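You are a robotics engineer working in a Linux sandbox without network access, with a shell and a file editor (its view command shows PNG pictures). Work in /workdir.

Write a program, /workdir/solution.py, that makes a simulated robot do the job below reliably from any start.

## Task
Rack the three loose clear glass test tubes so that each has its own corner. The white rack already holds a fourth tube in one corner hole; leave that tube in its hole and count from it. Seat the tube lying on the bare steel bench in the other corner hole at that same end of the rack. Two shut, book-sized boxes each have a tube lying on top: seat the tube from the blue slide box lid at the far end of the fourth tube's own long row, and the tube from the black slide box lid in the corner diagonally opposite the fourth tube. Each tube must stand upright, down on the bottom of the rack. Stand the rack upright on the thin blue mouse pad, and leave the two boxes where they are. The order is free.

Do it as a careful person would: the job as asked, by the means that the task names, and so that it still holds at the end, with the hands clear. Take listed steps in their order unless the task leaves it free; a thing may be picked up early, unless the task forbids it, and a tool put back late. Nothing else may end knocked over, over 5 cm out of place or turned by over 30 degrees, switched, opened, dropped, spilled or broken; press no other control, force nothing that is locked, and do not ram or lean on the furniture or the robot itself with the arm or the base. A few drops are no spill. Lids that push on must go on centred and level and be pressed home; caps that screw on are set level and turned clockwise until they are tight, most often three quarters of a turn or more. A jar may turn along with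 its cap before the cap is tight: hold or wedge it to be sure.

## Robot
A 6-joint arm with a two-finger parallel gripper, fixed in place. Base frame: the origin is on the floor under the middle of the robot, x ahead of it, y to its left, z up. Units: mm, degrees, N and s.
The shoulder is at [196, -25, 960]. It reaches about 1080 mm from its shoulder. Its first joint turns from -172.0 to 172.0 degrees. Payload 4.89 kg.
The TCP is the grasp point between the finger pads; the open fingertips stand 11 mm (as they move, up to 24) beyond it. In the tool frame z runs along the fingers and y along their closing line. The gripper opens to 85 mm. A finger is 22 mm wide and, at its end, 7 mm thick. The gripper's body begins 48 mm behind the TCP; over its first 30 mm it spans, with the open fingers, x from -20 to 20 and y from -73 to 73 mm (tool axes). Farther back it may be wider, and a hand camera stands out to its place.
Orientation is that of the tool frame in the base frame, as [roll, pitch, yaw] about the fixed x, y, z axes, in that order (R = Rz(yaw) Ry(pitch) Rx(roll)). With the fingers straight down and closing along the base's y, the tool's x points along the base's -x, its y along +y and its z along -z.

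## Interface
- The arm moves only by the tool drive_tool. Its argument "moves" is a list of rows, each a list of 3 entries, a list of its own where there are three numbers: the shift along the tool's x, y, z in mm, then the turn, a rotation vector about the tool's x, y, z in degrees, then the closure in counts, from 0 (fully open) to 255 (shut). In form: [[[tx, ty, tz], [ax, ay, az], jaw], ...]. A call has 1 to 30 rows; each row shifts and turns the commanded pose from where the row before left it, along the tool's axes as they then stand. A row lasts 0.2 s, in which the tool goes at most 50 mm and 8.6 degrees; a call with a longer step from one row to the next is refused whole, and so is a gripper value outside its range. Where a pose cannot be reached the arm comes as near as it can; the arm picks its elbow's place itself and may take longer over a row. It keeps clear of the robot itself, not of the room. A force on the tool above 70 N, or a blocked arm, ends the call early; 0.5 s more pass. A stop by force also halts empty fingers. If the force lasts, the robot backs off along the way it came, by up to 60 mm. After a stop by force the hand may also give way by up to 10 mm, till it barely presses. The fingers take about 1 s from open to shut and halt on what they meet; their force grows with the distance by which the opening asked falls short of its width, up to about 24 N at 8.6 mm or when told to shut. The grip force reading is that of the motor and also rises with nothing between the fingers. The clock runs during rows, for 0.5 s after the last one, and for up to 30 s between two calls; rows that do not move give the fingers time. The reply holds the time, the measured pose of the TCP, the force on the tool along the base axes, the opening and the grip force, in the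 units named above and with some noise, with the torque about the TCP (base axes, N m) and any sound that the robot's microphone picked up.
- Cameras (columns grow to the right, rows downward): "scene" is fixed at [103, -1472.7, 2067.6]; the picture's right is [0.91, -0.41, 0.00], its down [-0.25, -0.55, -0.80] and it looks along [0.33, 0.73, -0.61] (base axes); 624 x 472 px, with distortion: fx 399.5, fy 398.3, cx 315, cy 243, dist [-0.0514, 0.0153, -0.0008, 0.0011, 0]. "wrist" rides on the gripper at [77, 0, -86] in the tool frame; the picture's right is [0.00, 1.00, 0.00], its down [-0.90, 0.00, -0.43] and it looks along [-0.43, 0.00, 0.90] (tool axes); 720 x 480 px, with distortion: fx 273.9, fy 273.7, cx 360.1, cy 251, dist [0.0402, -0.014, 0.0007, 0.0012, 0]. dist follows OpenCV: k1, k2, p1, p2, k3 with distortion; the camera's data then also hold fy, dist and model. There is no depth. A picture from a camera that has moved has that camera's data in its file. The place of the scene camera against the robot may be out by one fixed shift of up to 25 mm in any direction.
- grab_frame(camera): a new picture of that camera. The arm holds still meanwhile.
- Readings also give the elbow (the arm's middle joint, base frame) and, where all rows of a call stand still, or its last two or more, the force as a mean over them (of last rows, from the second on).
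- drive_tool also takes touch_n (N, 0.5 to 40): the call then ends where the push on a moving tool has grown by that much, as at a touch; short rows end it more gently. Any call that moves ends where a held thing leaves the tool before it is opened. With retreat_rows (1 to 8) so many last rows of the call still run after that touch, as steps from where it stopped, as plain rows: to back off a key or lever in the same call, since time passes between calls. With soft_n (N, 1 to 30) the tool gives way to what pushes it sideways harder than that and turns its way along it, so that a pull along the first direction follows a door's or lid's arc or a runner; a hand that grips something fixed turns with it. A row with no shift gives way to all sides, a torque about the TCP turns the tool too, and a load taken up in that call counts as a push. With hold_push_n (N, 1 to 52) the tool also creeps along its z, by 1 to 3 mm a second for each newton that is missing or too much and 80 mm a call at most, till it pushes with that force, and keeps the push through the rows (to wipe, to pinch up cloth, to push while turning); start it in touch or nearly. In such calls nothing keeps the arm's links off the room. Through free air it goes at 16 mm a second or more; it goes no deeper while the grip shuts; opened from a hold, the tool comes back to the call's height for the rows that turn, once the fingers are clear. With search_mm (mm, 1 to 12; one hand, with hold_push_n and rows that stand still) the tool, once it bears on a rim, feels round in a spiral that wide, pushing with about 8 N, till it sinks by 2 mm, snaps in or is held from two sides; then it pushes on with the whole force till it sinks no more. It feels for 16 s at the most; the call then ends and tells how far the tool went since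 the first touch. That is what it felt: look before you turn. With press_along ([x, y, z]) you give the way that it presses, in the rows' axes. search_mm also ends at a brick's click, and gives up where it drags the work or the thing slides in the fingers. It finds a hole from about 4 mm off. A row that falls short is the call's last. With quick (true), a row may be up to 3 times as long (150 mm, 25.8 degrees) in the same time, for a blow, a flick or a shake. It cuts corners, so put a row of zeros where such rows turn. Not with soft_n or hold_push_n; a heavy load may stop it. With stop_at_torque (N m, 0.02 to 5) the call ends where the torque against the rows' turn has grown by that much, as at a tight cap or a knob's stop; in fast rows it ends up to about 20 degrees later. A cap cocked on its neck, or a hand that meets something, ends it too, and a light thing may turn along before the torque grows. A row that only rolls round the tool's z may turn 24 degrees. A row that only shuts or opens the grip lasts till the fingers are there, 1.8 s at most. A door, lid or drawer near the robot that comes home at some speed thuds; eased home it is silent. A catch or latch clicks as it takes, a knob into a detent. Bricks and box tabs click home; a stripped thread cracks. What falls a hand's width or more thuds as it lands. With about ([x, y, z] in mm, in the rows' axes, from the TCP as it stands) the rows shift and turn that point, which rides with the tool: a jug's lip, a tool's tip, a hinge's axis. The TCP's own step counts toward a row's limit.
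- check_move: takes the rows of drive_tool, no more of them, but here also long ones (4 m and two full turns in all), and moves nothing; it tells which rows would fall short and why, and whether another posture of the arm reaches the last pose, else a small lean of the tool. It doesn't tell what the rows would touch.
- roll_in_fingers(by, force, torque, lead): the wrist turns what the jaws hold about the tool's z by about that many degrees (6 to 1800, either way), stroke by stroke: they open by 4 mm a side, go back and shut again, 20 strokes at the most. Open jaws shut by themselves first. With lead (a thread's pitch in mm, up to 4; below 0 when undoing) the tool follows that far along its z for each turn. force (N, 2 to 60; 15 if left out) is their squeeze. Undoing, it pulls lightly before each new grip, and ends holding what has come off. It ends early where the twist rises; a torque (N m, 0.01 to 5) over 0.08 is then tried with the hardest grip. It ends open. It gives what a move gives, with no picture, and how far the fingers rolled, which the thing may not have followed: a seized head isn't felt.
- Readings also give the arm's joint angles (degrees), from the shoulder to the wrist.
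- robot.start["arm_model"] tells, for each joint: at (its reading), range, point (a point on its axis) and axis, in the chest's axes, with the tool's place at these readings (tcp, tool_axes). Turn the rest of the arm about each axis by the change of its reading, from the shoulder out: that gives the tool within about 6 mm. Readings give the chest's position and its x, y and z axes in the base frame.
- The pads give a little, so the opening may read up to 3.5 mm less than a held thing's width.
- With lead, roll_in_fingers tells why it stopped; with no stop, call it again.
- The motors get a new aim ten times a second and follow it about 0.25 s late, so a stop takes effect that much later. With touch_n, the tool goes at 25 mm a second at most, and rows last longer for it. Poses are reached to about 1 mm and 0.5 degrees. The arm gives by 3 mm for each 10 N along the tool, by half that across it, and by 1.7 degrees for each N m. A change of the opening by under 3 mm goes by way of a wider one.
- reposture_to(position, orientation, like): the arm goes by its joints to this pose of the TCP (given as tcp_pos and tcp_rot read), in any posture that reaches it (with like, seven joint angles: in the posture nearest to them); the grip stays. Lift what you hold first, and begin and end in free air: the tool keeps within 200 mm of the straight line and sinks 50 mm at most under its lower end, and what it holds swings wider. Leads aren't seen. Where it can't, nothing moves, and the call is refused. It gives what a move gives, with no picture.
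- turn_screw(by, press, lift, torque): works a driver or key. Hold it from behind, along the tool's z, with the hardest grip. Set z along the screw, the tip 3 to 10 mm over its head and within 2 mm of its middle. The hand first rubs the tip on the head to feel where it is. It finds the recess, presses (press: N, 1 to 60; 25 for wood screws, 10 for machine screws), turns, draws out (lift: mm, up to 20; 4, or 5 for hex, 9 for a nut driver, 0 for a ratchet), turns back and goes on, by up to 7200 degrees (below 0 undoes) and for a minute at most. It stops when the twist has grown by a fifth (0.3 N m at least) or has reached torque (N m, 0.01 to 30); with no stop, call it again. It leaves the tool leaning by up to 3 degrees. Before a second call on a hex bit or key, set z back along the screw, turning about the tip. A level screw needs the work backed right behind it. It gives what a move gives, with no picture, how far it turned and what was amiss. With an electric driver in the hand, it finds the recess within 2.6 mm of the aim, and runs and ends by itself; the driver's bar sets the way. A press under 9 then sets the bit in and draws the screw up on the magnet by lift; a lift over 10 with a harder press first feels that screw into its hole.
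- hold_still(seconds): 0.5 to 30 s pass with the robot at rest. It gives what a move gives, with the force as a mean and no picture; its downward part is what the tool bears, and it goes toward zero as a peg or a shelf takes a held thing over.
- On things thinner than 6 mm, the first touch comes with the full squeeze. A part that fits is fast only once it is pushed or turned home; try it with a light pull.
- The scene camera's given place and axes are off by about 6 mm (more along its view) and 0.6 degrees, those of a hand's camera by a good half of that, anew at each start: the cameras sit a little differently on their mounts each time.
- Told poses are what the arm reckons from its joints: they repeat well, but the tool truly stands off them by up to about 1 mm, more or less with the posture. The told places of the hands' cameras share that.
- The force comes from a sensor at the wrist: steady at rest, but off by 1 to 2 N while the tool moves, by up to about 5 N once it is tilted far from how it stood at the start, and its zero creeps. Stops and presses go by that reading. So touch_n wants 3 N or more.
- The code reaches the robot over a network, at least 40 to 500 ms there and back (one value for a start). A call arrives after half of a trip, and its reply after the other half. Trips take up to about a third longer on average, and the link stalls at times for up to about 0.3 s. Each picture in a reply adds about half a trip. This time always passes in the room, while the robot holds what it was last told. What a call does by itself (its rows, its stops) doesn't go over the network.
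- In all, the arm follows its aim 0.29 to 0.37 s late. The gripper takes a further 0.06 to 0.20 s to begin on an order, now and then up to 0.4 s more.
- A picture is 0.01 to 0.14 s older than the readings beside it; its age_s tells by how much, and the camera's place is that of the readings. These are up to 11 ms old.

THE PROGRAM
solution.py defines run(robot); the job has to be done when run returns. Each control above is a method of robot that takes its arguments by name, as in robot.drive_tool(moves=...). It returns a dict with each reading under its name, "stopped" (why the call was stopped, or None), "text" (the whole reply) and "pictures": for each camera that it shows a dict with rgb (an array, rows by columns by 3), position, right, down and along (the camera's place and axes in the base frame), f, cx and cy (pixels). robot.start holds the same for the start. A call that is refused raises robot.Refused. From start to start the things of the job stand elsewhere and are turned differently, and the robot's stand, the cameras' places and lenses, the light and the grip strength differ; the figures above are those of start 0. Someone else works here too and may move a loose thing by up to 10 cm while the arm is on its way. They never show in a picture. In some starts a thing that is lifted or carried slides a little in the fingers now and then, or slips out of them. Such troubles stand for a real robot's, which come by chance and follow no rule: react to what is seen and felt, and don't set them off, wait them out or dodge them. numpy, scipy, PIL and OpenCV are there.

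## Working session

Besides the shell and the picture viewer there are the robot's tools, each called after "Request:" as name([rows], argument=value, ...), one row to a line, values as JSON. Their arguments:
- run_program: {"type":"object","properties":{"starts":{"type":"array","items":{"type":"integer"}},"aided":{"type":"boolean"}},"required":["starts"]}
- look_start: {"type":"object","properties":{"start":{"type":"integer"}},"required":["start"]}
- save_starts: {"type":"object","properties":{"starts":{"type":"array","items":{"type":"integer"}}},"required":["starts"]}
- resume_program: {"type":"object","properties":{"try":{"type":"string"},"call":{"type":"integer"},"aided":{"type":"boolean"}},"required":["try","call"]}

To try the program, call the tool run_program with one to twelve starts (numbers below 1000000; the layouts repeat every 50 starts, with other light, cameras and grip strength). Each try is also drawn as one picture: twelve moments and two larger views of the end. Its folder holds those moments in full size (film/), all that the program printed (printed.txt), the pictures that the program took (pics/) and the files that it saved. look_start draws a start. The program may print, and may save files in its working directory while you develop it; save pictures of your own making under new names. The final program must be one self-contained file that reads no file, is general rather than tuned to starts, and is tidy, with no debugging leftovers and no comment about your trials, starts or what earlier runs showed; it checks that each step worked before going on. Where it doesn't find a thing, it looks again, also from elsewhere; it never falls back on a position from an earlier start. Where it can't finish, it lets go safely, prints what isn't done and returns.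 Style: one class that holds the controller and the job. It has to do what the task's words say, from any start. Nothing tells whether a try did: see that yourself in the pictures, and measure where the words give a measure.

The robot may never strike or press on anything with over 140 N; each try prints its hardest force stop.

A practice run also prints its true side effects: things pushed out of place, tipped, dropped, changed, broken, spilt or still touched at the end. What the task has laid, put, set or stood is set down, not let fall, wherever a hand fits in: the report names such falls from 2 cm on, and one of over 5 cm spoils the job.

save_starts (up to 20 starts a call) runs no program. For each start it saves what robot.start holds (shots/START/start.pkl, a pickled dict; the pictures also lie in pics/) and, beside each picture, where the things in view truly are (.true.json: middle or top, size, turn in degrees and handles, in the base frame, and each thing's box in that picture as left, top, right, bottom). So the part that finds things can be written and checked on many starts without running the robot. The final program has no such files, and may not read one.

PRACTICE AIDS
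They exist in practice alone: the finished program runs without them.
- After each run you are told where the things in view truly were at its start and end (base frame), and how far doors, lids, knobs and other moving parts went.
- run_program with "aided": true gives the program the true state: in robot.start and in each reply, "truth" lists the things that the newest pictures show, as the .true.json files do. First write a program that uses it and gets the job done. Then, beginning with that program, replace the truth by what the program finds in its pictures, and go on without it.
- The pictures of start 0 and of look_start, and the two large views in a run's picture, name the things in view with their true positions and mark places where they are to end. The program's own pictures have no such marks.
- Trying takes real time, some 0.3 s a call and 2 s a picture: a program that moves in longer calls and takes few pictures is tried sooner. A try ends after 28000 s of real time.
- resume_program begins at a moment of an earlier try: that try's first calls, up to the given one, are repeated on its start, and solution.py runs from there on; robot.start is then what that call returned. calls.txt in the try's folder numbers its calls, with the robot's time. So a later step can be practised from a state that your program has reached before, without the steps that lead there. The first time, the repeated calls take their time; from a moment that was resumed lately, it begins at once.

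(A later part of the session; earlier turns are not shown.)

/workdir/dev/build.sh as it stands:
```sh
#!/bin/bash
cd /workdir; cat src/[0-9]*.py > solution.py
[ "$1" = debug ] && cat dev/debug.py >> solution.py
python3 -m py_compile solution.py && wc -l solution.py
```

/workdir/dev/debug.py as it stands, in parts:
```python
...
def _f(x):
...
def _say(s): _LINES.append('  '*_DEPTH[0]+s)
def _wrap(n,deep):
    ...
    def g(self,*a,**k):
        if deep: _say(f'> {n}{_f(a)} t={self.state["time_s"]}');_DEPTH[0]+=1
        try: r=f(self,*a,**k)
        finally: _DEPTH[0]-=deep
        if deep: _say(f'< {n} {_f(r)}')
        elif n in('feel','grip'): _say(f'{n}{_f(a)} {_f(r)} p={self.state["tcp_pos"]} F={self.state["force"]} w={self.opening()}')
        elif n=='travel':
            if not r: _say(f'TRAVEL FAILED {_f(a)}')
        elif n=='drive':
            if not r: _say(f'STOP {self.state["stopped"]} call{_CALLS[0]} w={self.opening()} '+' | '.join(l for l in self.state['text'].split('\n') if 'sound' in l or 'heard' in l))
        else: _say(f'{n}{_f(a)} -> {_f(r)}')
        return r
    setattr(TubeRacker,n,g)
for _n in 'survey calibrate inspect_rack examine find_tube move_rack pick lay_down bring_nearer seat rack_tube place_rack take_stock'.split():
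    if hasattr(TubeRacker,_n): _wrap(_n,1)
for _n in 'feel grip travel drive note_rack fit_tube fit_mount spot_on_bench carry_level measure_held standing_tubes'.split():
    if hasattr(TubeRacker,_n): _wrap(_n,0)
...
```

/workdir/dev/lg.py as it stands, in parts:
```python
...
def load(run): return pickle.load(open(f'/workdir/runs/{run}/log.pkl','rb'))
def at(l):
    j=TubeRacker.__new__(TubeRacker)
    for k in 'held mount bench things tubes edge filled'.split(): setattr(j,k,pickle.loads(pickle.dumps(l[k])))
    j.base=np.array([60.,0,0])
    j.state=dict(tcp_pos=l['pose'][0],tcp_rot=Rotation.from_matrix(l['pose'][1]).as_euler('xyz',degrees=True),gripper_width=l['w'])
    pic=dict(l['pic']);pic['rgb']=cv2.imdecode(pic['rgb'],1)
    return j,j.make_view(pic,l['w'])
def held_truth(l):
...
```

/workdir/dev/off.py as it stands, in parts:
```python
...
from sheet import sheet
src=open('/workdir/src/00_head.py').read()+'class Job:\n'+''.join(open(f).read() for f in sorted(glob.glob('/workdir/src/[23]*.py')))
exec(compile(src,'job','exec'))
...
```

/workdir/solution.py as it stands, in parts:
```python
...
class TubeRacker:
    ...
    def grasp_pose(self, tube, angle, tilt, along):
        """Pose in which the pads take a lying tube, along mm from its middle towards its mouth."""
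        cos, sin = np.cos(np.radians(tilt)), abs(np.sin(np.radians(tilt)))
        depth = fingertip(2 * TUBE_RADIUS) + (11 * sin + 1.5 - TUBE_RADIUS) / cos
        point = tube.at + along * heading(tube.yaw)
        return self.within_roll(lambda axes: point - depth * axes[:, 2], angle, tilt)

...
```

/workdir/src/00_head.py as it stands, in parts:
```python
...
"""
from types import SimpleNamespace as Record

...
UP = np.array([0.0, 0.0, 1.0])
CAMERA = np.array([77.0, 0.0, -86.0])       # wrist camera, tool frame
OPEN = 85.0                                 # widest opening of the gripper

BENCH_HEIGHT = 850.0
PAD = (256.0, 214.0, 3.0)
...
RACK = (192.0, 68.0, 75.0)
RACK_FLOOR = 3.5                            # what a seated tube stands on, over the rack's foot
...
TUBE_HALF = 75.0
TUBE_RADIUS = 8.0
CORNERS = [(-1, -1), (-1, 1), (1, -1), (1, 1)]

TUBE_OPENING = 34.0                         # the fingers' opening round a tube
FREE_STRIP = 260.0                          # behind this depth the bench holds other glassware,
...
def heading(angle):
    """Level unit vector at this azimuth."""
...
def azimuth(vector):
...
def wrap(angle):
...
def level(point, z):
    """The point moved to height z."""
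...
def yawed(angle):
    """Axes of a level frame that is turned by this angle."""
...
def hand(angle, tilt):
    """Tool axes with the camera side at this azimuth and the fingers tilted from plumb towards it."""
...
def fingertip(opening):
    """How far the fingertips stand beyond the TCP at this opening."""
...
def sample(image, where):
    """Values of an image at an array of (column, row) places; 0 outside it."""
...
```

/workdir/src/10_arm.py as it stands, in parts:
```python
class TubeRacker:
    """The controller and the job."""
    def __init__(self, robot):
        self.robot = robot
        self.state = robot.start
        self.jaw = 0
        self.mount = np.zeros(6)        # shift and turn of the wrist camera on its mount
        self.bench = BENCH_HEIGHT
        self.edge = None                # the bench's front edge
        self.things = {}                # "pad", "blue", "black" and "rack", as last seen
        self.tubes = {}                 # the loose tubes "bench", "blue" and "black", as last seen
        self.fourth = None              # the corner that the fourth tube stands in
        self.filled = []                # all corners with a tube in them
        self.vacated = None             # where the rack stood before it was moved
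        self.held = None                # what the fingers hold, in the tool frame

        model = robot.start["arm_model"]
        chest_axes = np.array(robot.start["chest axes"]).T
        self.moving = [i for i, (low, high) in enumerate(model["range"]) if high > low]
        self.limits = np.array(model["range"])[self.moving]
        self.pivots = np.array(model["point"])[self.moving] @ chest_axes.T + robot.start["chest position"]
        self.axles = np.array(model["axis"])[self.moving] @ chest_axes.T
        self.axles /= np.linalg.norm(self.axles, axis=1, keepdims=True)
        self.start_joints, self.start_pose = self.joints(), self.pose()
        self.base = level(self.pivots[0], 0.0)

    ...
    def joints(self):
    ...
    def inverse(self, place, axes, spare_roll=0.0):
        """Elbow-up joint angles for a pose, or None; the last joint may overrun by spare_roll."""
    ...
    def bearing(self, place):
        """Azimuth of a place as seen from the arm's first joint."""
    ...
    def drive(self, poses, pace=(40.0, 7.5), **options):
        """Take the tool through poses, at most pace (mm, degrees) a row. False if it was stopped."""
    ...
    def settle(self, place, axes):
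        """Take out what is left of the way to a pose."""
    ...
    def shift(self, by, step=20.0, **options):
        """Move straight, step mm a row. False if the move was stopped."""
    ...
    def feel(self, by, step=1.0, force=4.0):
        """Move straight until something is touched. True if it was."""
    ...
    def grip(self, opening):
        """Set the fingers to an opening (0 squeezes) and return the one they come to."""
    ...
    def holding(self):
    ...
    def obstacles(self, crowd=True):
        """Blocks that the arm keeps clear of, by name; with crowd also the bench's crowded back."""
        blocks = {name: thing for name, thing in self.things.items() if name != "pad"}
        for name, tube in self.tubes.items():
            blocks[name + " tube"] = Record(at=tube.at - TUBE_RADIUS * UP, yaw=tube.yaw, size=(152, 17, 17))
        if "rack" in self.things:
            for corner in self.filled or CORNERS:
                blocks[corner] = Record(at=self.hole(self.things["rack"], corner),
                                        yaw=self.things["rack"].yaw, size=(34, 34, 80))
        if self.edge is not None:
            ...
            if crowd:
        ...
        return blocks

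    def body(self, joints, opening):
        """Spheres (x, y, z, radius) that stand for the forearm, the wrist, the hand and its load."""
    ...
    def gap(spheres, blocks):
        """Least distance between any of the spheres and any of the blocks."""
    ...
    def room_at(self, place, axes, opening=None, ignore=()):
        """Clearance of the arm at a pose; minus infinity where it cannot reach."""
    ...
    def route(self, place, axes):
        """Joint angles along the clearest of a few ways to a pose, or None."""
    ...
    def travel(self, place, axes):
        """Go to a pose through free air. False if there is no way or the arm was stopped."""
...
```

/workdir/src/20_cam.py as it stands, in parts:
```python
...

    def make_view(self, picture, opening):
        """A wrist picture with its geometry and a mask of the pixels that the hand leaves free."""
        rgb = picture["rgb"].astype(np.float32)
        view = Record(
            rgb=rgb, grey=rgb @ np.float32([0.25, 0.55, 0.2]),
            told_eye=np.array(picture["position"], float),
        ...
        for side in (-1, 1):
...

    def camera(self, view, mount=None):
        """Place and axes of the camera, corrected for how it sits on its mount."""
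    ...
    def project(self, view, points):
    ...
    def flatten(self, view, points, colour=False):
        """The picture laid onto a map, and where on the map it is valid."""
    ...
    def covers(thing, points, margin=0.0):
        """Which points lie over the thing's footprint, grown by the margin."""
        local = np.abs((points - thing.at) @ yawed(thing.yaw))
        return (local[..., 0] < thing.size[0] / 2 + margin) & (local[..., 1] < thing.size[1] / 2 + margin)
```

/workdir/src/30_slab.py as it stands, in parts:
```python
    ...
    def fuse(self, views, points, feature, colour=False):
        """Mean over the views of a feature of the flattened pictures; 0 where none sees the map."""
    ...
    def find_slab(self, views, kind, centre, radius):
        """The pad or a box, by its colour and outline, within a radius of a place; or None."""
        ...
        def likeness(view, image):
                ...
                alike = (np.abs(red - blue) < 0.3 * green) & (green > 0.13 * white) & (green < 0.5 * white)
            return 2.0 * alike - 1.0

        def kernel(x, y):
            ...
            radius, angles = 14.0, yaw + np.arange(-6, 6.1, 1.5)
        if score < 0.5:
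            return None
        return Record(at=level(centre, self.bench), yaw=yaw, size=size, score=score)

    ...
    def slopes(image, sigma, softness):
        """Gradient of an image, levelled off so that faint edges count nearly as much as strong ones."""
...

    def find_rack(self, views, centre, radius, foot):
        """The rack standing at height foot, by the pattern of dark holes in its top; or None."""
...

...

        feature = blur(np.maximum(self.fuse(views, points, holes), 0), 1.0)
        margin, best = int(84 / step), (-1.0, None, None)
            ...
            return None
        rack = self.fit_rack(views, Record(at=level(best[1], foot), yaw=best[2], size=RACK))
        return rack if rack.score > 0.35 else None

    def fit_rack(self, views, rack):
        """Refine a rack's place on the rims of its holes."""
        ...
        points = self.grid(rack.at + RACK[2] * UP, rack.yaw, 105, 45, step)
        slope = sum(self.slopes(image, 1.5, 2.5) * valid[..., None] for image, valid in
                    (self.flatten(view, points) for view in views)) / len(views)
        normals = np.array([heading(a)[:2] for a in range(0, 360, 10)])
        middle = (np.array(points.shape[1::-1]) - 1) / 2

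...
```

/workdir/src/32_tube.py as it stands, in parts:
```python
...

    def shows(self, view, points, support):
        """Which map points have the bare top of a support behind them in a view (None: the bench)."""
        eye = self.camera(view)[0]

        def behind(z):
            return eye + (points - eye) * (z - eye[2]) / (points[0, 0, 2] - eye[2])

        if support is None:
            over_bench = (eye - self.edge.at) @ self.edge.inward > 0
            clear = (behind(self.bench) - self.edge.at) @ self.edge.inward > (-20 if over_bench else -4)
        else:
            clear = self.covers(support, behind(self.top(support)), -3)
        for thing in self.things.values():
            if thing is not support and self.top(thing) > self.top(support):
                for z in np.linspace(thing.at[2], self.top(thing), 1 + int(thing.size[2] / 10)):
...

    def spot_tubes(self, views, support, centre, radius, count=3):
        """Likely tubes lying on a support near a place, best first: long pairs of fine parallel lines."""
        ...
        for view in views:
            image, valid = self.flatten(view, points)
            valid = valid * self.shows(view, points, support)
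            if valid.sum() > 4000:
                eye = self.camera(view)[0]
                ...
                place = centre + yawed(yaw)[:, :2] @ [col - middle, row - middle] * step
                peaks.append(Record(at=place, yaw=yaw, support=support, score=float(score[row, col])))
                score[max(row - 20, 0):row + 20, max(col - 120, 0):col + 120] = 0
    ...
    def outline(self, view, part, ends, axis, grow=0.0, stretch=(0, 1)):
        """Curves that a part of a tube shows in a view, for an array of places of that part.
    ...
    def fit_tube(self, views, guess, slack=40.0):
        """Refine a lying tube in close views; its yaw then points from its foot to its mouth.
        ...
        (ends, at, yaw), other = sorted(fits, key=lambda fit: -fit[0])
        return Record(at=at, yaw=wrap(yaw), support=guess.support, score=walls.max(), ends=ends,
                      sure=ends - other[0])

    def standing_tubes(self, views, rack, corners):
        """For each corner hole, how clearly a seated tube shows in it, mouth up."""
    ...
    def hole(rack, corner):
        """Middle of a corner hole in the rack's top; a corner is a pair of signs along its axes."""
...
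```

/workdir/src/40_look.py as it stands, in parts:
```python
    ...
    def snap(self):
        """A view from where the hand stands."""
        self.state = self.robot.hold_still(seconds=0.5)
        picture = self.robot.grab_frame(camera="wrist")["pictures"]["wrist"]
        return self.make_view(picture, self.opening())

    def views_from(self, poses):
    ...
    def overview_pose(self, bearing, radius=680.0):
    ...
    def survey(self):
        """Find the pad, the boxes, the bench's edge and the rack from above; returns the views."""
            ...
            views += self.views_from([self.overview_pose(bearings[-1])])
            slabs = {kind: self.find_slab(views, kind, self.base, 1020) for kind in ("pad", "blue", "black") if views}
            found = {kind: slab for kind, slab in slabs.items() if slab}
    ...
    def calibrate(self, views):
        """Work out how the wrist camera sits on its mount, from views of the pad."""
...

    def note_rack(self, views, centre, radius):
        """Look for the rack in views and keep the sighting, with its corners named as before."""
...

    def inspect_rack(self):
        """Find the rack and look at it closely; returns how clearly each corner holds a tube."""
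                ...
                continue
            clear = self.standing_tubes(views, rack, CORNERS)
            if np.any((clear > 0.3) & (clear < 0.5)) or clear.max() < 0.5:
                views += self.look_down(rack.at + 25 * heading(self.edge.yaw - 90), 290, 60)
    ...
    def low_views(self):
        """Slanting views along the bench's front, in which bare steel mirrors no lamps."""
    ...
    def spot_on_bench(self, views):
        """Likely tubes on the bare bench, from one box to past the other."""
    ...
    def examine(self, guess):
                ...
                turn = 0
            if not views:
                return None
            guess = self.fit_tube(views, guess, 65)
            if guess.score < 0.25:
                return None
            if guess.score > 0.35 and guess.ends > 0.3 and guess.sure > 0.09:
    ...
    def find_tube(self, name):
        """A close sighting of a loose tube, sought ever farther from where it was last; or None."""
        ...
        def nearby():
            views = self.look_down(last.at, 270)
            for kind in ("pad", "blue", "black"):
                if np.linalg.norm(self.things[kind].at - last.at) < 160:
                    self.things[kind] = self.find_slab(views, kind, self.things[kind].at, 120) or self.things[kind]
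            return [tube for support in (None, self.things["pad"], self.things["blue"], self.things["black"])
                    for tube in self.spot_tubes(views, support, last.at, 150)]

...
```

View /workdir/dev/a.png

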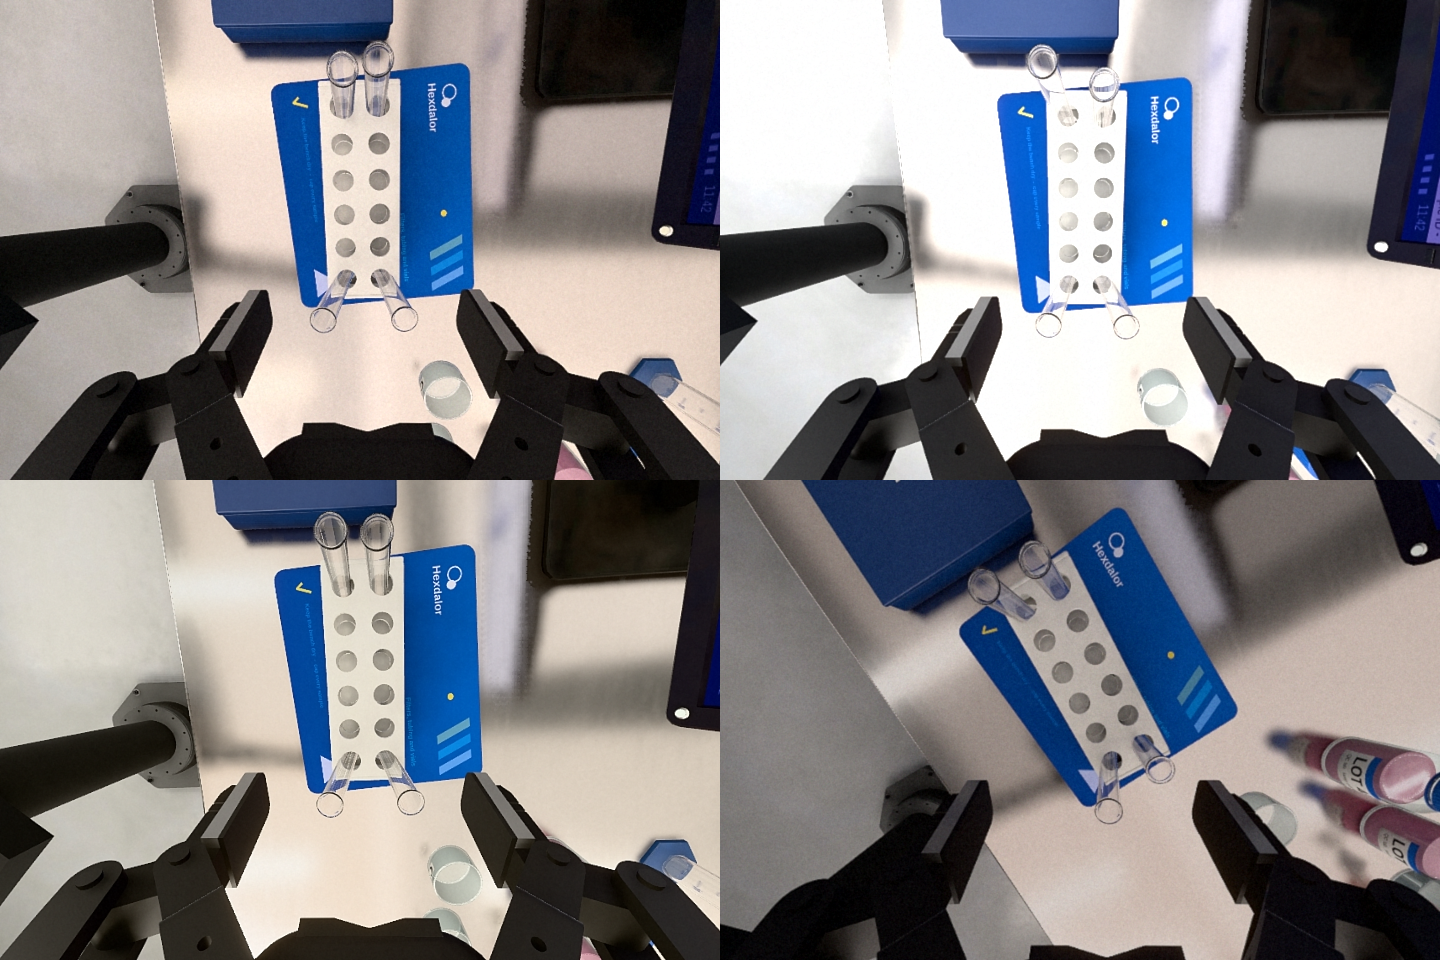

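```bash
cd /workdir && python3 - <<'E'
def sub(p,old,new,cnt=1):
    s=open(p).read(); assert s.count(old)>=1,(p,old); open(p,'w').write(s.replace(old,new))
# camera: remember the pose of a view
sub('src/20_cam.py','''    def make_view(self, picture, opening):
        """A wrist picture with its geometry and a mask of the pixels that the hand leaves free."""
        rgb = picture["rgb"].astype(np.float32)
        view = Record(
            rgb=rgb, grey''','''    def make_view(self, picture):
        """A wrist picture with its geometry and a mask of the pixels that the hand leaves free."""
        rgb, opening = picture["rgb"].astype(np.float32), self.opening()
        view = Record(
            pose=self.pose(), rgb=rgb, grey''')
sub('src/20_cam.py','''        return (local[..., 0] < thing.size[0] / 2 + margin) & (local[..., 1] < thing.size[1] / 2 + margin)
''','''        return (local[..., 0] < thing.size[0] / 2 + margin) & (local[..., 1] < thing.size[1] / 2 + margin)

    def in_line(self, view, points, z):
        """The points at height z that a view shows in line with these map points."""
        eye = self.camera(view)[0]
        return eye + (points - eye) * (z - eye[2]) / (points[0, 0, 2] - eye[2])

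    def overlaps(self, view, points, thing):
        """Which map points a view shows before or behind a thing."""
        heights = np.linspace(thing.at[2], self.top(thing), 1 + int(thing.size[2] / 10))
        return np.any([self.covers(thing, self.in_line(view, points, z), 4) for z in heights], 0)

    def top(self, thing):
        """Height of a thing's top; None stands for the bench."""
        return self.bench if thing is None else thing.at[2] + thing.size[2]
''')
s=open('src/32_tube.py').read()
a=s.index('    def shows(');b=s.index('    def spot_tubes(')
s=s[:a]+'''    def shows(self, view, points, support):
        """Which map points have the bare top of a support behind them in a view (None: the bench)."""
        behind = self.in_line(view, points, self.top(support))
        if support is None:
            over_bench = (self.camera(view)[0] - self.edge.at) @ self.edge.inward > 0
            clear = (behind - self.edge.at) @ self.edge.inward > (-20 if over_bench else -4)
        else:
            clear = self.covers(support, behind, -3)
        for thing in self.things.values():
            if thing is not support and self.top(thing) > self.top(support):
                clear &= ~self.overlaps(view, points, thing)
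        return clear

'''+s[b:]
s=s.replace("Record(at=place, yaw=yaw, support=support, score=","Record(at=place, yaw=yaw, score=")
s=s.replace('''        return Record(at=at, yaw=wrap(yaw), support=guess.support, score=walls.max(), ends=ends,
                      sure=ends - other[0])''','''        return Record(at=at, yaw=wrap(yaw), score=walls.max(), ends=ends, sure=ends - other[0])''')
open('src/32_tube.py','w').write(s)
sub('src/30_slab.py','''            return 2.0 * alike - 1.0
''','''            if "rack" in self.things:
                return np.where(self.overlaps(view, points, self.things["rack"]), 0.0, 2.0 * alike - 1.0)
            return 2.0 * alike - 1.0
''')
sub('src/30_slab.py','''        if score < 0.5:
            return None''','''        if score < (0.38 if kind in self.things else 0.5):
            return None''')
sub('src/30_slab.py','def find_rack(self, views, centre','def find_rack(self, view, centre')
sub('src/30_slab.py','self.fuse(views, points, holes)','self.fuse([view], points, holes)')
sub('src/30_slab.py','self.fit_rack(views, Record','self.fit_rack(view, Record')
sub('src/30_slab.py','def fit_rack(self, views, rack)','def fit_rack(self, view, rack)')
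sub('src/30_slab.py','''        slope = sum(self.slopes(image, 1.5, 2.5) * valid[..., None] for image, valid in
                    (self.flatten(view, points) for view in views)) / len(views)
''','''        image, valid = self.flatten(view, points)
        slope = self.slopes(image, 1.5, 2.5) * valid[..., None]
''')
sub('src/40_look.py','''        picture = self.robot.grab_frame(camera="wrist")["pictures"]["wrist"]
        return self.make_view(picture, self.opening())
''','''        self.view = self.make_view(self.robot.grab_frame(camera="wrist")["pictures"]["wrist"])
        return self.view
''')
s=open('src/40_look.py').read()
a=s.index('    def note_rack(');b=s.index('    def inspect_rack(')
s=s[:a]+'''    def note_slabs(self, views, place):
        """Look again for the pad and the boxes that were last seen near a place."""
        for kind in SLABS:
            if np.linalg.norm(self.things[kind].at - place) < 160:
                self.things[kind] = self.find_slab(views, kind, self.things[kind].at, 120) or self.things[kind]

    def note_rack(self, views, centre, radius):
        """Look for the rack in views and keep the best sighting, with its corners named as before."""
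        before, pad = self.things.get("rack"), self.things["pad"]
        foot = before.at[2] if before else self.bench
        sightings = [(self.find_rack(view, centre, radius, foot), view) for view in views]
        sightings = [(rack, view) for rack, view in sightings if rack]
        if not sightings:
            return None
        rack, view = max(sightings, key=lambda sighting: sighting[0].score)
        under = self.top(pad if self.covers(pad, rack.at) else None)
        if abs(under - foot) > 1:
            rack = self.find_rack(view, rack.at, 12, under) or rack
        if before:
            rack.yaw = before.yaw + (rack.yaw - before.yaw + 90) % 180 - 90
        self.things["rack"] = rack
        return rack

'''+s[b:]
s=s.replace('''            clear = self.standing_tubes(views, rack, CORNERS)
            if np.any''','''            self.note_slabs(views, rack.at)
            clear = self.standing_tubes(views, rack, CORNERS)
            if np.any''')
s=s.replace('''            for kind in ("pad", "blue", "black"):
                if np.linalg.norm(self.things[kind].at - last.at) < 160:
                    self.things[kind] = self.find_slab(views, kind, self.things[kind].at, 120) or self.things[kind]
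            return [tube for support in (None, self.things["pad"], self.things["blue"], self.things["black"])
''','''            if not views:
                return []
            self.note_slabs(views, last.at)
            return [tube for support in [None] + [self.things[kind] for kind in SLABS]
''')
s=s.replace('for kind in ("pad", "blue", "black")','for kind in SLABS')
open('src/40_look.py','w').write(s)
sub('src/00_head.py','''CORNERS = [''','''SLABS = ("pad", "blue", "black")            # the mouse pad and the two slide boxes
CORNERS = [''')
sub('src/10_arm.py','''        self.held = None                # what the fingers hold, in the tool frame
''','''        self.held = None                # what the fingers hold, in the tool frame
        self.view = None                # the newest wrist view
''')
E
cat > src/34_held.py <<'E'

    def foot_outline(self, view, centres, axis):
        """For places of a held tube's round end (tool frame), how well its outermost edge fits a view."""
        place, axes = view.pose
        ends = place + (centres - TUBE_RADIUS * axis) @ axes.T
        pixels = self.project(view, self.outline(view, "foot", ends, -axes @ axis))
        outward = pixels - self.project(view, place + centres @ axes.T)[:, None]
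        outward /= np.linalg.norm(outward, axis=-1, keepdims=True)
        colours = np.array([sample(view.rgb, np.maximum(pixels + offset * outward, 0))
                            for offset in (-1.4, 1.4, 4, 7)]).reshape(4, len(centres), 5, -1, 3).mean(3)
        steps = np.linalg.norm(np.diff(colours, axis=0), axis=-1)
        steps /= steps + 22
        return (steps[0] - steps[1:].max(0)).mean(-1) * (pixels[..., 1] > 2).all(-1)
E
cat > src/50_job.py <<'E'

    # ------------------------------------------------------------------ the rack

    def within_roll(self, place_for, angle, tilt):
        """The pose for a hand azimuth, turned by up to 7 degrees if the last joint needs it; or None."""
        for slip in (0, 2.5, -2.5, 5, -5, 7, -7):
            axes = hand(angle + slip, tilt)
            if self.inverse(place_for(axes), axes) is not None:
                return place_for(axes), axes
            if self.inverse(place_for(axes), axes, spare_roll=10) is None:
                break
        return None

    def rack_on_pad(self):
        rack = self.things["rack"]
        feet = [rack.at + yawed(rack.yaw)[:, :2] @ (np.array(corner) * RACK[:2] / 2) for corner in CORNERS]
        return self.covers(self.things["pad"], np.array(feet), 2).all()

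    def rack_is_placed(self):
        """Whether the rack is wholly on the pad and, until it is full, has the fourth tube in its far row."""
        facing = self.fourth[1] * heading(self.things["rack"].yaw + 90) @ self.edge.inward
        return self.rack_on_pad() and (facing > 0.85 or len(self.filled) == len(CORNERS))

    def rack_grasp(self, rack, side, depth, tilt):
        """Pose in which the pads take a rack across its width, the fingertips that far below its top."""
        place = rack.at + (RACK[2] - depth + fingertip(RACK[1])) * UP + 0.5 * tilt * heading(rack.yaw + side)
        return self.within_roll(lambda _: place, rack.yaw + side, tilt)

    def move_rack(self):
        """Carry the rack to the pad, low over the bench, and set it down."""
        rack, pad = self.things["rack"], self.things["pad"]
        wanted = Record(at=level(pad.at - 22 * self.edge.inward, self.top(pad)), size=RACK,
                        yaw=self.edge.yaw + (0 if self.fourth[1] > 0 else 180))
        away = 0 if self.fourth[0] < 0 else 180
        for depth, tilt, side in product((32, 16), (0, 15, 25), (away, away + 180)):
            grasp, goal = (self.rack_grasp(where, side, depth, tilt) for where in (rack, wanted))
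            if grasp and goal and all(self.room_at(grasp[0] + rise * UP, grasp[1], OPEN, ["rack"]) > -3
                                      for rise in (0, 30, 60)):
                break
        else:
            raise RuntimeError("the hand does not fit round the rack")
        self.grip(OPEN)
        if not self.travel(grasp[0] + 70 * UP, grasp[1]):
            return
        seen = self.note_rack([self.snap()], rack.at, 130)
        if seen is None or np.linalg.norm(seen.at - rack.at) > 4 or abs(seen.yaw - rack.yaw) > 4:
            return
        self.settle(grasp[0] + 70 * UP, grasp[1])
        if self.feel(-70 * UP, 4.0, 5.0) or abs(self.grip(0) - RACK[1] + 1) > 5:
            self.let_go(OPEN, 80 * UP)
            return
        place, axes = self.pose()
        middle = (rack.at - place) @ axes
        self.held = Record(width=self.opening(), spheres=[
            (*(middle + yawed(rack.yaw) @ [x, y, 12] @ axes), 12) for x in (-86, -43, 0, 43, 86) for y in (-24, 24)])
        carried = self.carry_level(*goal)
        place, axes = self.pose()
        self.things["rack"] = wanted if carried else Record(
            at=level(place + axes @ middle, self.bench), yaw=azimuth(axes[:, 0]) - side, size=RACK)
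        if self.holding():
            self.set_down((place + axes @ middle - self.things["rack"].at)[2], 3.0)
        self.let_go(OPEN, 80 * UP)

    def carry_level(self, goal, axes):
        """Carry the rack straight to just over a pose, no higher than the things on the way need."""
        place, start = self.pose()
        first, last = self.joints(), self.inverse(goal, axes)
        turn = last[0] - first[0] - last[5] + first[5]
        turn += wrap(azimuth(axes[:, 0]) - azimuth(start[:, 0]) - turn)
        blocks = [block for name, block in self.obstacles(False).items() if name not in ["rack", *CORNERS]]
        for lift in (45, 65, 90):
            path = [(level(place + share * (goal - place), place[2] + lift),
                     yawed(np.clip(1.4 * share - 0.2, 0, 1) * turn) @ start) for share in np.linspace(0, 1, 22)]
            solved = [self.inverse(*pose, spare_roll=2) for pose in path]
            if all(joints is not None and self.gap(self.body(joints, RACK[1]), blocks) > 5 for joints in solved):
                return self.shift(lift * UP, 8.0) and self.drive(path, (20.0, 7.0)) and self.holding()
        return False

    def set_down(self, height, beyond):
        """Lower what is held from that height until it rests, then level it if it met on one end."""
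        rest = self.pose()[0][2] - height
        if not (height > 8 and self.feel((8 - height) * UP, 2.5)):
            self.feel((rest - beyond - self.pose()[0][2]) * UP, 0.7)
        if self.holding() and self.pose()[0][2] > rest + 3:
            self.feel((rest - self.pose()[0][2]) * UP, 1.0, 8.0)

    def let_go(self, opening, retreat):
        self.grip(opening)
        self.held = None
        self.shift(retreat, 12.0)

    def place_rack(self):
        """See to it that the rack stands on the pad."""
        for _ in range(6):
            if self.rack_is_placed():
                return
            self.move_rack()
            self.inspect_rack()
        if not self.rack_is_placed():
            raise RuntimeError("the rack could not be stood on the pad")

    # ------------------------------------------------------------------ the tubes

    def grasp_pose(self, tube, angle, tilt, along):
        """Pose in which the pads take a lying tube, along mm from its middle towards its mouth."""
        cos, sin = np.cos(np.radians(tilt)), abs(np.sin(np.radians(tilt)))
        depth = fingertip(2 * TUBE_RADIUS) + (11 * sin + 1.5 - TUBE_RADIUS) / cos
        point = tube.at + along * heading(tube.yaw)
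        return self.within_roll(lambda axes: point - depth * axes[:, 2], angle, tilt)

    def can_reach_down(self, tube, pose, name):
        """Whether the open hand can come down to a pose at a lying tube and go up again."""
        under = [kind for kind, thing in self.things.items() if self.top(thing) < tube.at[2]]
        return pose is not None and all(
            self.room_at(pose[0] + rise * UP, pose[1], TUBE_OPENING, ["bench", name + " tube", *under]) > 4
            for rise in (0, 20, 45))

    def racking_grasp(self, name, tube):
        """A grasp near the mouth, with the foot in the camera's view, to stand the tube up from; or None."""
        place, axes = self.view.pose
        for tilt, along in product((15, 22, 32), (46, 40, 34, 28)):
            pose = self.grasp_pose(tube, tube.yaw + 180, tilt, along)
            if self.can_reach_down(tube, pose, name):
                foot = (tube.at - TUBE_HALF * heading(tube.yaw) - pose[0]) @ pose[1]
                if self.project(self.view, place + axes @ foot)[1] > 18:
                    return pose
        return None

    def pick(self, name, tube, pose):
        """Take a lying tube and lift it; True if it is in the fingers then."""
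        hover = pose[0] + 45 * UP
        self.grip(TUBE_OPENING)
        if not self.travel(hover, pose[1]):
            return False
        seen = self.fit_tube([self.snap()], tube, 12)
        if seen.score < 0.25 or seen.ends < 0.2 or np.linalg.norm(seen.at - tube.at) > 6:
            return False
        self.settle(hover, pose[1])
        touched = self.feel(-37 * UP, 4.0) or self.feel(-(self.pose()[0][2] - pose[0][2]) * UP)
        if touched and self.pose()[0][2] > pose[0][2] + 3:
            self.shift(hover - self.pose()[0])
            return False
        self.settle(pose[0] + 2 * touched * UP, pose[1])
        if abs(self.grip(0) - 2 * TUBE_RADIUS + 1) > 4:
            self.let_go(TUBE_OPENING, 45 * UP)
            return False
        place, axes = self.pose()
        self.hold_tube((tube.at - place) @ axes * [1, 0, 1], heading(tube.yaw) @ axes * [1, 0, 1])
        del self.tubes[name]
        return self.shift(45 * UP, 10.0) and self.holding()

    def hold_tube(self, middle, direction):
        """Note a tube's middle and its direction (foot to mouth) in the tool frame."""
        axis = direction / np.linalg.norm(direction)
        spheres = [(*(middle + along * axis), TUBE_RADIUS) for along in np.linspace(-67, 67, 9)]
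        self.held = Record(width=self.opening(), middle=middle, axis=axis, spheres=spheres)

    def lay_down(self, name):
        """Lay the held tube on free bench, turned so that a racking grasp reaches it."""
        blocks = [block for kind, block in self.obstacles().items() if kind != "bench"] + [self.things["pad"]]
        side = heading(self.edge.yaw)
        home = self.edge.at + side * ((self.vacated - self.edge.at) @ side) + 135 * self.edge.inward
        pitch = np.degrees(np.arctan2(self.held.axis[2], self.held.axis[0]))
        tilt, reverse = (pitch + 90) % 180 - 90, 180 * (abs(pitch) > 90)
        for aside, turn in product((0, 40, -40, 80, -80, 130, -130, 200, -200, 300, -300),
                                   (35, -35, 60, -60, 90, -90)):
            tube = Record(at=level(home + aside * side, self.bench + TUBE_RADIUS), score=1.0,
                          yaw=self.edge.yaw - 90 + turn)
            spheres = np.array([(*(tube.at + along * heading(tube.yaw)), 8) for along in range(-67, 68, 19)])
            axes = hand(tube.yaw + reverse, tilt)
            place = tube.at - axes @ self.held.middle
            if (self.gap(spheres, blocks) > 25 and self.can_reach_down(tube, (place, axes), name)
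                    and self.racking_grasp(name, tube) and self.route(place + 40 * UP, axes)):
                if self.travel(place + 40 * UP, axes) and self.holding():
                    self.set_down(40, 2.0)
                    self.shift(0.8 * UP)
                    self.let_go(TUBE_OPENING, 50 * UP)
                    self.tubes[name] = tube
                return

    def bring_nearer(self, name, tube):
        """Take a tube in any way that reaches it and lay it down where it is handier."""
        choices = product((0, 10, -10, 20, -20, 30), (0, 25, -25, 48, -48), (tube.yaw, tube.yaw + 180))
        for tilt, along, angle in sorted(choices, key=lambda choice: abs(choice[0]) + 0.35 * abs(choice[1])):
            pose = self.grasp_pose(tube, angle, tilt, along)
            if self.can_reach_down(tube, pose, name):
                if self.pick(name, tube, pose):
                    self.lay_down(name)
                return

    def front(self):
        """Azimuth from the rack to the side from which it is filled."""
        return self.things["rack"].yaw - 90 * self.fourth[1]

    def sight_rack(self):
        """Look at the rack past the held tube; True if it is still well placed."""
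        for height in (235, 235, 260):
            before, axes = self.things["rack"], hand(self.front(), -25)
            eye = before.at + (RACK[2] + height) * UP + 0.45 * height * heading(self.front())
            if not (self.rack_is_placed() and self.travel(eye - axes @ CAMERA, axes) and self.holding()):
                return False
            seen = self.note_rack([self.snap()], before.at, 130)
            if seen and np.linalg.norm(seen.at - before.at) < 20 and abs(seen.yaw - before.yaw) < 15:
                return True
        return False

    def stand_over(self, point, height):
        """Hold the tube upright with its foot that high over a point; True if it is held there."""
        axis = self.held.axis
        axes = hand(self.front(), -np.degrees(np.arctan2(axis[0], axis[2])) % 180 - 180)
        place = point + height * UP - axes @ (self.held.middle - TUBE_HALF * axis)
        if not self.travel(place, axes):
            return False
        self.settle(place, axes)
        return self.holding()

    def gauge_tube(self):
        """Find how the tube now sits in the fingers, where it may have slid and swung. True if found.

        The camera looks along the plane in which it swings, so a light touch of its foot on the
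        middle of the rack's top has to tell the height, and the pictures then tell the rest.
        """
        held, rack, out = self.held, self.things["rack"], heading(self.front())
        if not self.stand_over(rack.at + RACK[2] * UP, 40):
            return False
        touched = self.feel(-33 * UP, 3.0) or self.feel(-26 * UP, 0.7)
        place, axes = self.pose()
        views = [self.snap() for rise in (34, 14) if self.holding() and self.shift(rise * UP, 12.0)]
        if not (touched and self.holding() and views):
            return False
        expected = level(place + axes @ (held.middle - (TUBE_HALF - TUBE_RADIUS) * held.axis),
                         self.top(rack) + TUBE_RADIUS)
        along, aside = (values.reshape(-1, 1) for values in
                        np.meshgrid(np.arange(-36, 16, 0.2), np.arange(-2, 2.1, 0.4)))
        centres = (expected + along * out + aside * np.cross(UP, out) - place) @ axes
        clear = np.mean([self.foot_outline(view, centres, held.axis) for view in views], 0)
        centre = centres[clear.argmax()] * [1, 0, 1]
        pivot = held.middle + (FINGER_HALF - held.middle[0]) / held.axis[0] * held.axis
        if clear.max() < 0.12:
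            return False
        axis = (pivot - centre) / np.linalg.norm(pivot - centre)
        self.hold_tube(centre + (TUBE_HALF - TUBE_RADIUS) * axis, axis)
        self.gauged = (along[clear.argmax()], aside[clear.argmax()], clear.max())
        return True

    def seat(self, corner):
        """Stand the held tube in a corner hole, down on the rack's floor, and let go of it."""
        for nudge in (0, 0, 2.5, -2.5, 0, 4.5, -4.5):
            if not self.sight_rack():
                return
            out = heading(self.front())
            if not (self.gauge_tube() and self.stand_over(self.hole(self.things["rack"], corner) + nudge * out, 12)):
                continue
            hover = self.pose()[0][2]
            floor = hover - 12 - RACK[2] + RACK_FLOOR
            if not (self.feel(-7 * UP, 2.5) or self.feel(-15 * UP, 1.0, 6.0) or self.feel(-55 * UP, 2.0, 6.0)):
                self.feel(-14 * UP, 0.7)
            if not self.holding() or abs(self.pose()[0][2] - floor) < 3.5:
                self.shift(0.7 * UP)
                self.let_go(TUBE_OPENING - 6, 55 * out + 20 * UP)
                return
            self.shift((hover + 15 - self.pose()[0][2]) * UP, 8.0)

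    def rack_tube(self, name, corner):
        """Get one loose tube into its corner, and see it standing there."""
        for _ in range(8):
            self.place_rack()
            self.grip(OPEN)
            tube = self.find_tube(name)
            if tube is None:
                return
            pose = self.racking_grasp(name, tube)
            if pose is None:
                self.bring_nearer(name, tube)
            elif self.pick(name, tube, pose):
                self.seat(corner)
            if self.holding():
                self.lay_down(name)
            if self.holding():
                raise RuntimeError(f"no place to lay the {name} tube down")
            if name not in self.tubes:
                place, axes = self.pose()
                last_held = place + axes @ self.held.middle if self.held else self.hole(self.things["rack"], corner)
                self.let_go(OPEN, 10 * UP)
                self.filled.append(corner)
                if self.inspect_rack()[corner] > STANDING:
                    return
                self.filled.remove(corner)
                self.tubes[name] = Record(at=level(last_held, self.bench + TUBE_RADIUS), yaw=0.0, score=0.0)

    # ------------------------------------------------------------------ the job

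    def take_stock(self):
        """Find everything that the job needs."""
        place, axes = self.pose()
        self.drive([(level(place, max(place[2], self.bench + 340)), axes)])
        views = self.survey()
        self.note_rack(views, (self.things["blue"].at + self.things["black"].at) / 2, 520)
        self.calibrate(views)
        views += self.low_views()
        on_bench = self.spot_on_bench(views)
        for kind in ("blue", "black"):
            box = self.things[kind]
            on_lid = [tube for tube in self.spot_tubes(views, box, box.at, 100) if tube.score > 0.18]
            beside = [tube for tube in on_bench[:2] if on_bench[1].score > 0.3]
            if on_lid or not beside:
                self.tubes[kind] = (on_lid or [Record(at=level(box.at, self.top(box)), yaw=0.0, score=0.0)])[0]
            else:
                self.tubes[kind] = min(beside, key=lambda tube: np.linalg.norm(tube.at - box.at))
                on_bench = [tube for tube in on_bench if tube is not self.tubes[kind]]
        self.tubes["bench"] = on_bench[0]
        clear = self.inspect_rack()
        self.fourth = max(clear, key=clear.get)
        if clear[self.fourth] < STANDING:
            raise RuntimeError("no tube was seen in the rack")
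        self.filled, self.vacated = [self.fourth], self.things["rack"].at

    def plan(self):
        """Each loose tube with its corner, in an order in which no seated tube is in the hand's way."""
        end, row = self.fourth
        return {"bench": (end, -row), "blue": (-end, row), "black": (-end, -row)}

    def withdraw(self):
        """Put down whatever is still held and take the hand well clear."""
        if self.holding():
            self.feel(-(self.pose()[0][2] - self.bench) * UP, 2.0)
            self.let_go(OPEN, 80 * UP)
        place, axes = self.pose()
        if not (self.edge and self.travel(*self.overview_pose(self.bearing(place), 600))):
            self.drive([(level(place, max(place[2], self.bench + 300)), axes)])

    def run(self):
        undone = ["the rack on the pad", "the bench tube", "the blue tube", "the black tube"]
        try:
            self.take_stock()
            for name, corner in self.plan().items():
                self.rack_tube(name, corner)
            self.place_rack()
            clear = self.inspect_rack()
            undone = ["the rack on the pad"] * (not self.rack_on_pad()) + [
                f"the {name} tube" for name, corner in {"fourth": self.fourth, **self.plan()}.items()
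                if clear[corner] < STANDING]
        except (RuntimeError, self.robot.Refused) as trouble:
            print("Stopped:", trouble)
        self.withdraw()
        print("Not done: " + ", ".join(undone) if undone else "Done: the rack is on the pad, a tube in each corner.")


def run(robot):
    TubeRacker(robot).run()
E
python3 - <<'E'
def sub(p,old,new,cnt=1):
    s=open(p).read(); assert s.count(old)>=1,(p,old); open(p,'w').write(s.replace(old,new))
sub('src/00_head.py','from types import','from itertools import product\nfrom types import')
sub('src/00_head.py','''OPEN = 85.0                                 # widest opening of the gripper
''','''OPEN = 85.0                                 # widest opening of the gripper
FINGER_HALF = 11.0                          # half a finger's width
''')
sub('src/00_head.py','''TUBE_OPENING = 34.0''','''STANDING = 0.4                              # how clearly a tube has to show in a hole to count
TUBE_OPENING = 34.0''')
sub('src/50_job.py','(11 * sin + 1.5','(FINGER_HALF * sin + 1.5')
sub('dev/lg.py',"j.make_view(pic,l['w'])","j.make_view(pic)")
sub('dev/debug.py',"'survey calibrate inspect_rack examine find_tube move_rack pick lay_down bring_nearer seat rack_tube place_rack take_stock'","'survey calibrate inspect_rack examine find_tube move_rack pick lay_down bring_nearer seat rack_tube take_stock withdraw'")
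sub('dev/debug.py',"measure_held standing_tubes'","standing_tubes racking_grasp gauge_tube sight_rack'")
sub('dev/debug.py',"        else: _say(f'{n}{_f(a)} -> {_f(r)}')","""        elif n=='gauge_tube': _say(f'gauge {r} {_f(getattr(self,"gauged",None))} {_f(self.held)}')
        else: _say(f'{n}{_f(a)} -> {_f(r)}')""")
sub('dev/debug.py',"""_say(f'STOP {self.state["stopped"]} call""","""_say(f'STOP {self.state["stopped"].replace("the force on the tool changed by as much as was asked","touch").split(";")[0]} call""")
E
dev/build.sh debug; cd dev; cat > t_misc.py <<'E'
from lg import *
for s in (0,1,3,4,5,6,7,8):
    L=load(f'009_start{s}')
    j,v=at(L[-1]);P=[t for t in L[-1]['truth'] if t['name']=='mouse pad'][0]
    t0=time.time();p=j.find_slab([v],'pad',j.things['pad'].at,120)
    print('pad',p and (round(p.score,2),(p.at-P['centre'])[:2],(p.yaw-P['yaw']+90)%180-90),time.time()-t0)
E
python3 t_misc.py
```

```text
1375 solution.py
pad (0.58, array([-2.8,  1. ]), -0.5) 0.09515953063964844
pad (0.58, array([1., 6.]), -0.5) 0.07999134063720703
pad (0.56, array([0.9, 2.9]), -0.5) 0.08381795883178711
pad (0.57, array([0.1, 3.1]), -0.5) 0.07555174827575684
pad (0.56, array([2. , 4.1]), -0.5) 0.07976794242858887
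pad (0.55, array([1. , 4.9]), -0.5) 0.08135676383972168
pad (0.53, array([0. , 4.1]), -0.5) 0.08190584182739258
pad (0.6, array([2. , 4.9]), -0.5) 0.07985281944274902
```

```bash
cd /workdir && python3 - <<'E'
def sub(p,old,new,cnt=1):
    s=open(p).read(); assert s.count(old)>=1,(p,old); open(p,'w').write(s.replace(old,new))
sub('src/50_job.py','''        for nudge in (0, 0, 2.5, -2.5, 0, 4.5, -4.5):
            if not self.sight_rack():''','''        for nudge in (0, 0, 2.5, -2.5, 0, 4.5, -4.5):
            if not (self.holding() and self.sight_rack()):''')
E
dev/build.sh debug
```

```text
1375 solution.py
```

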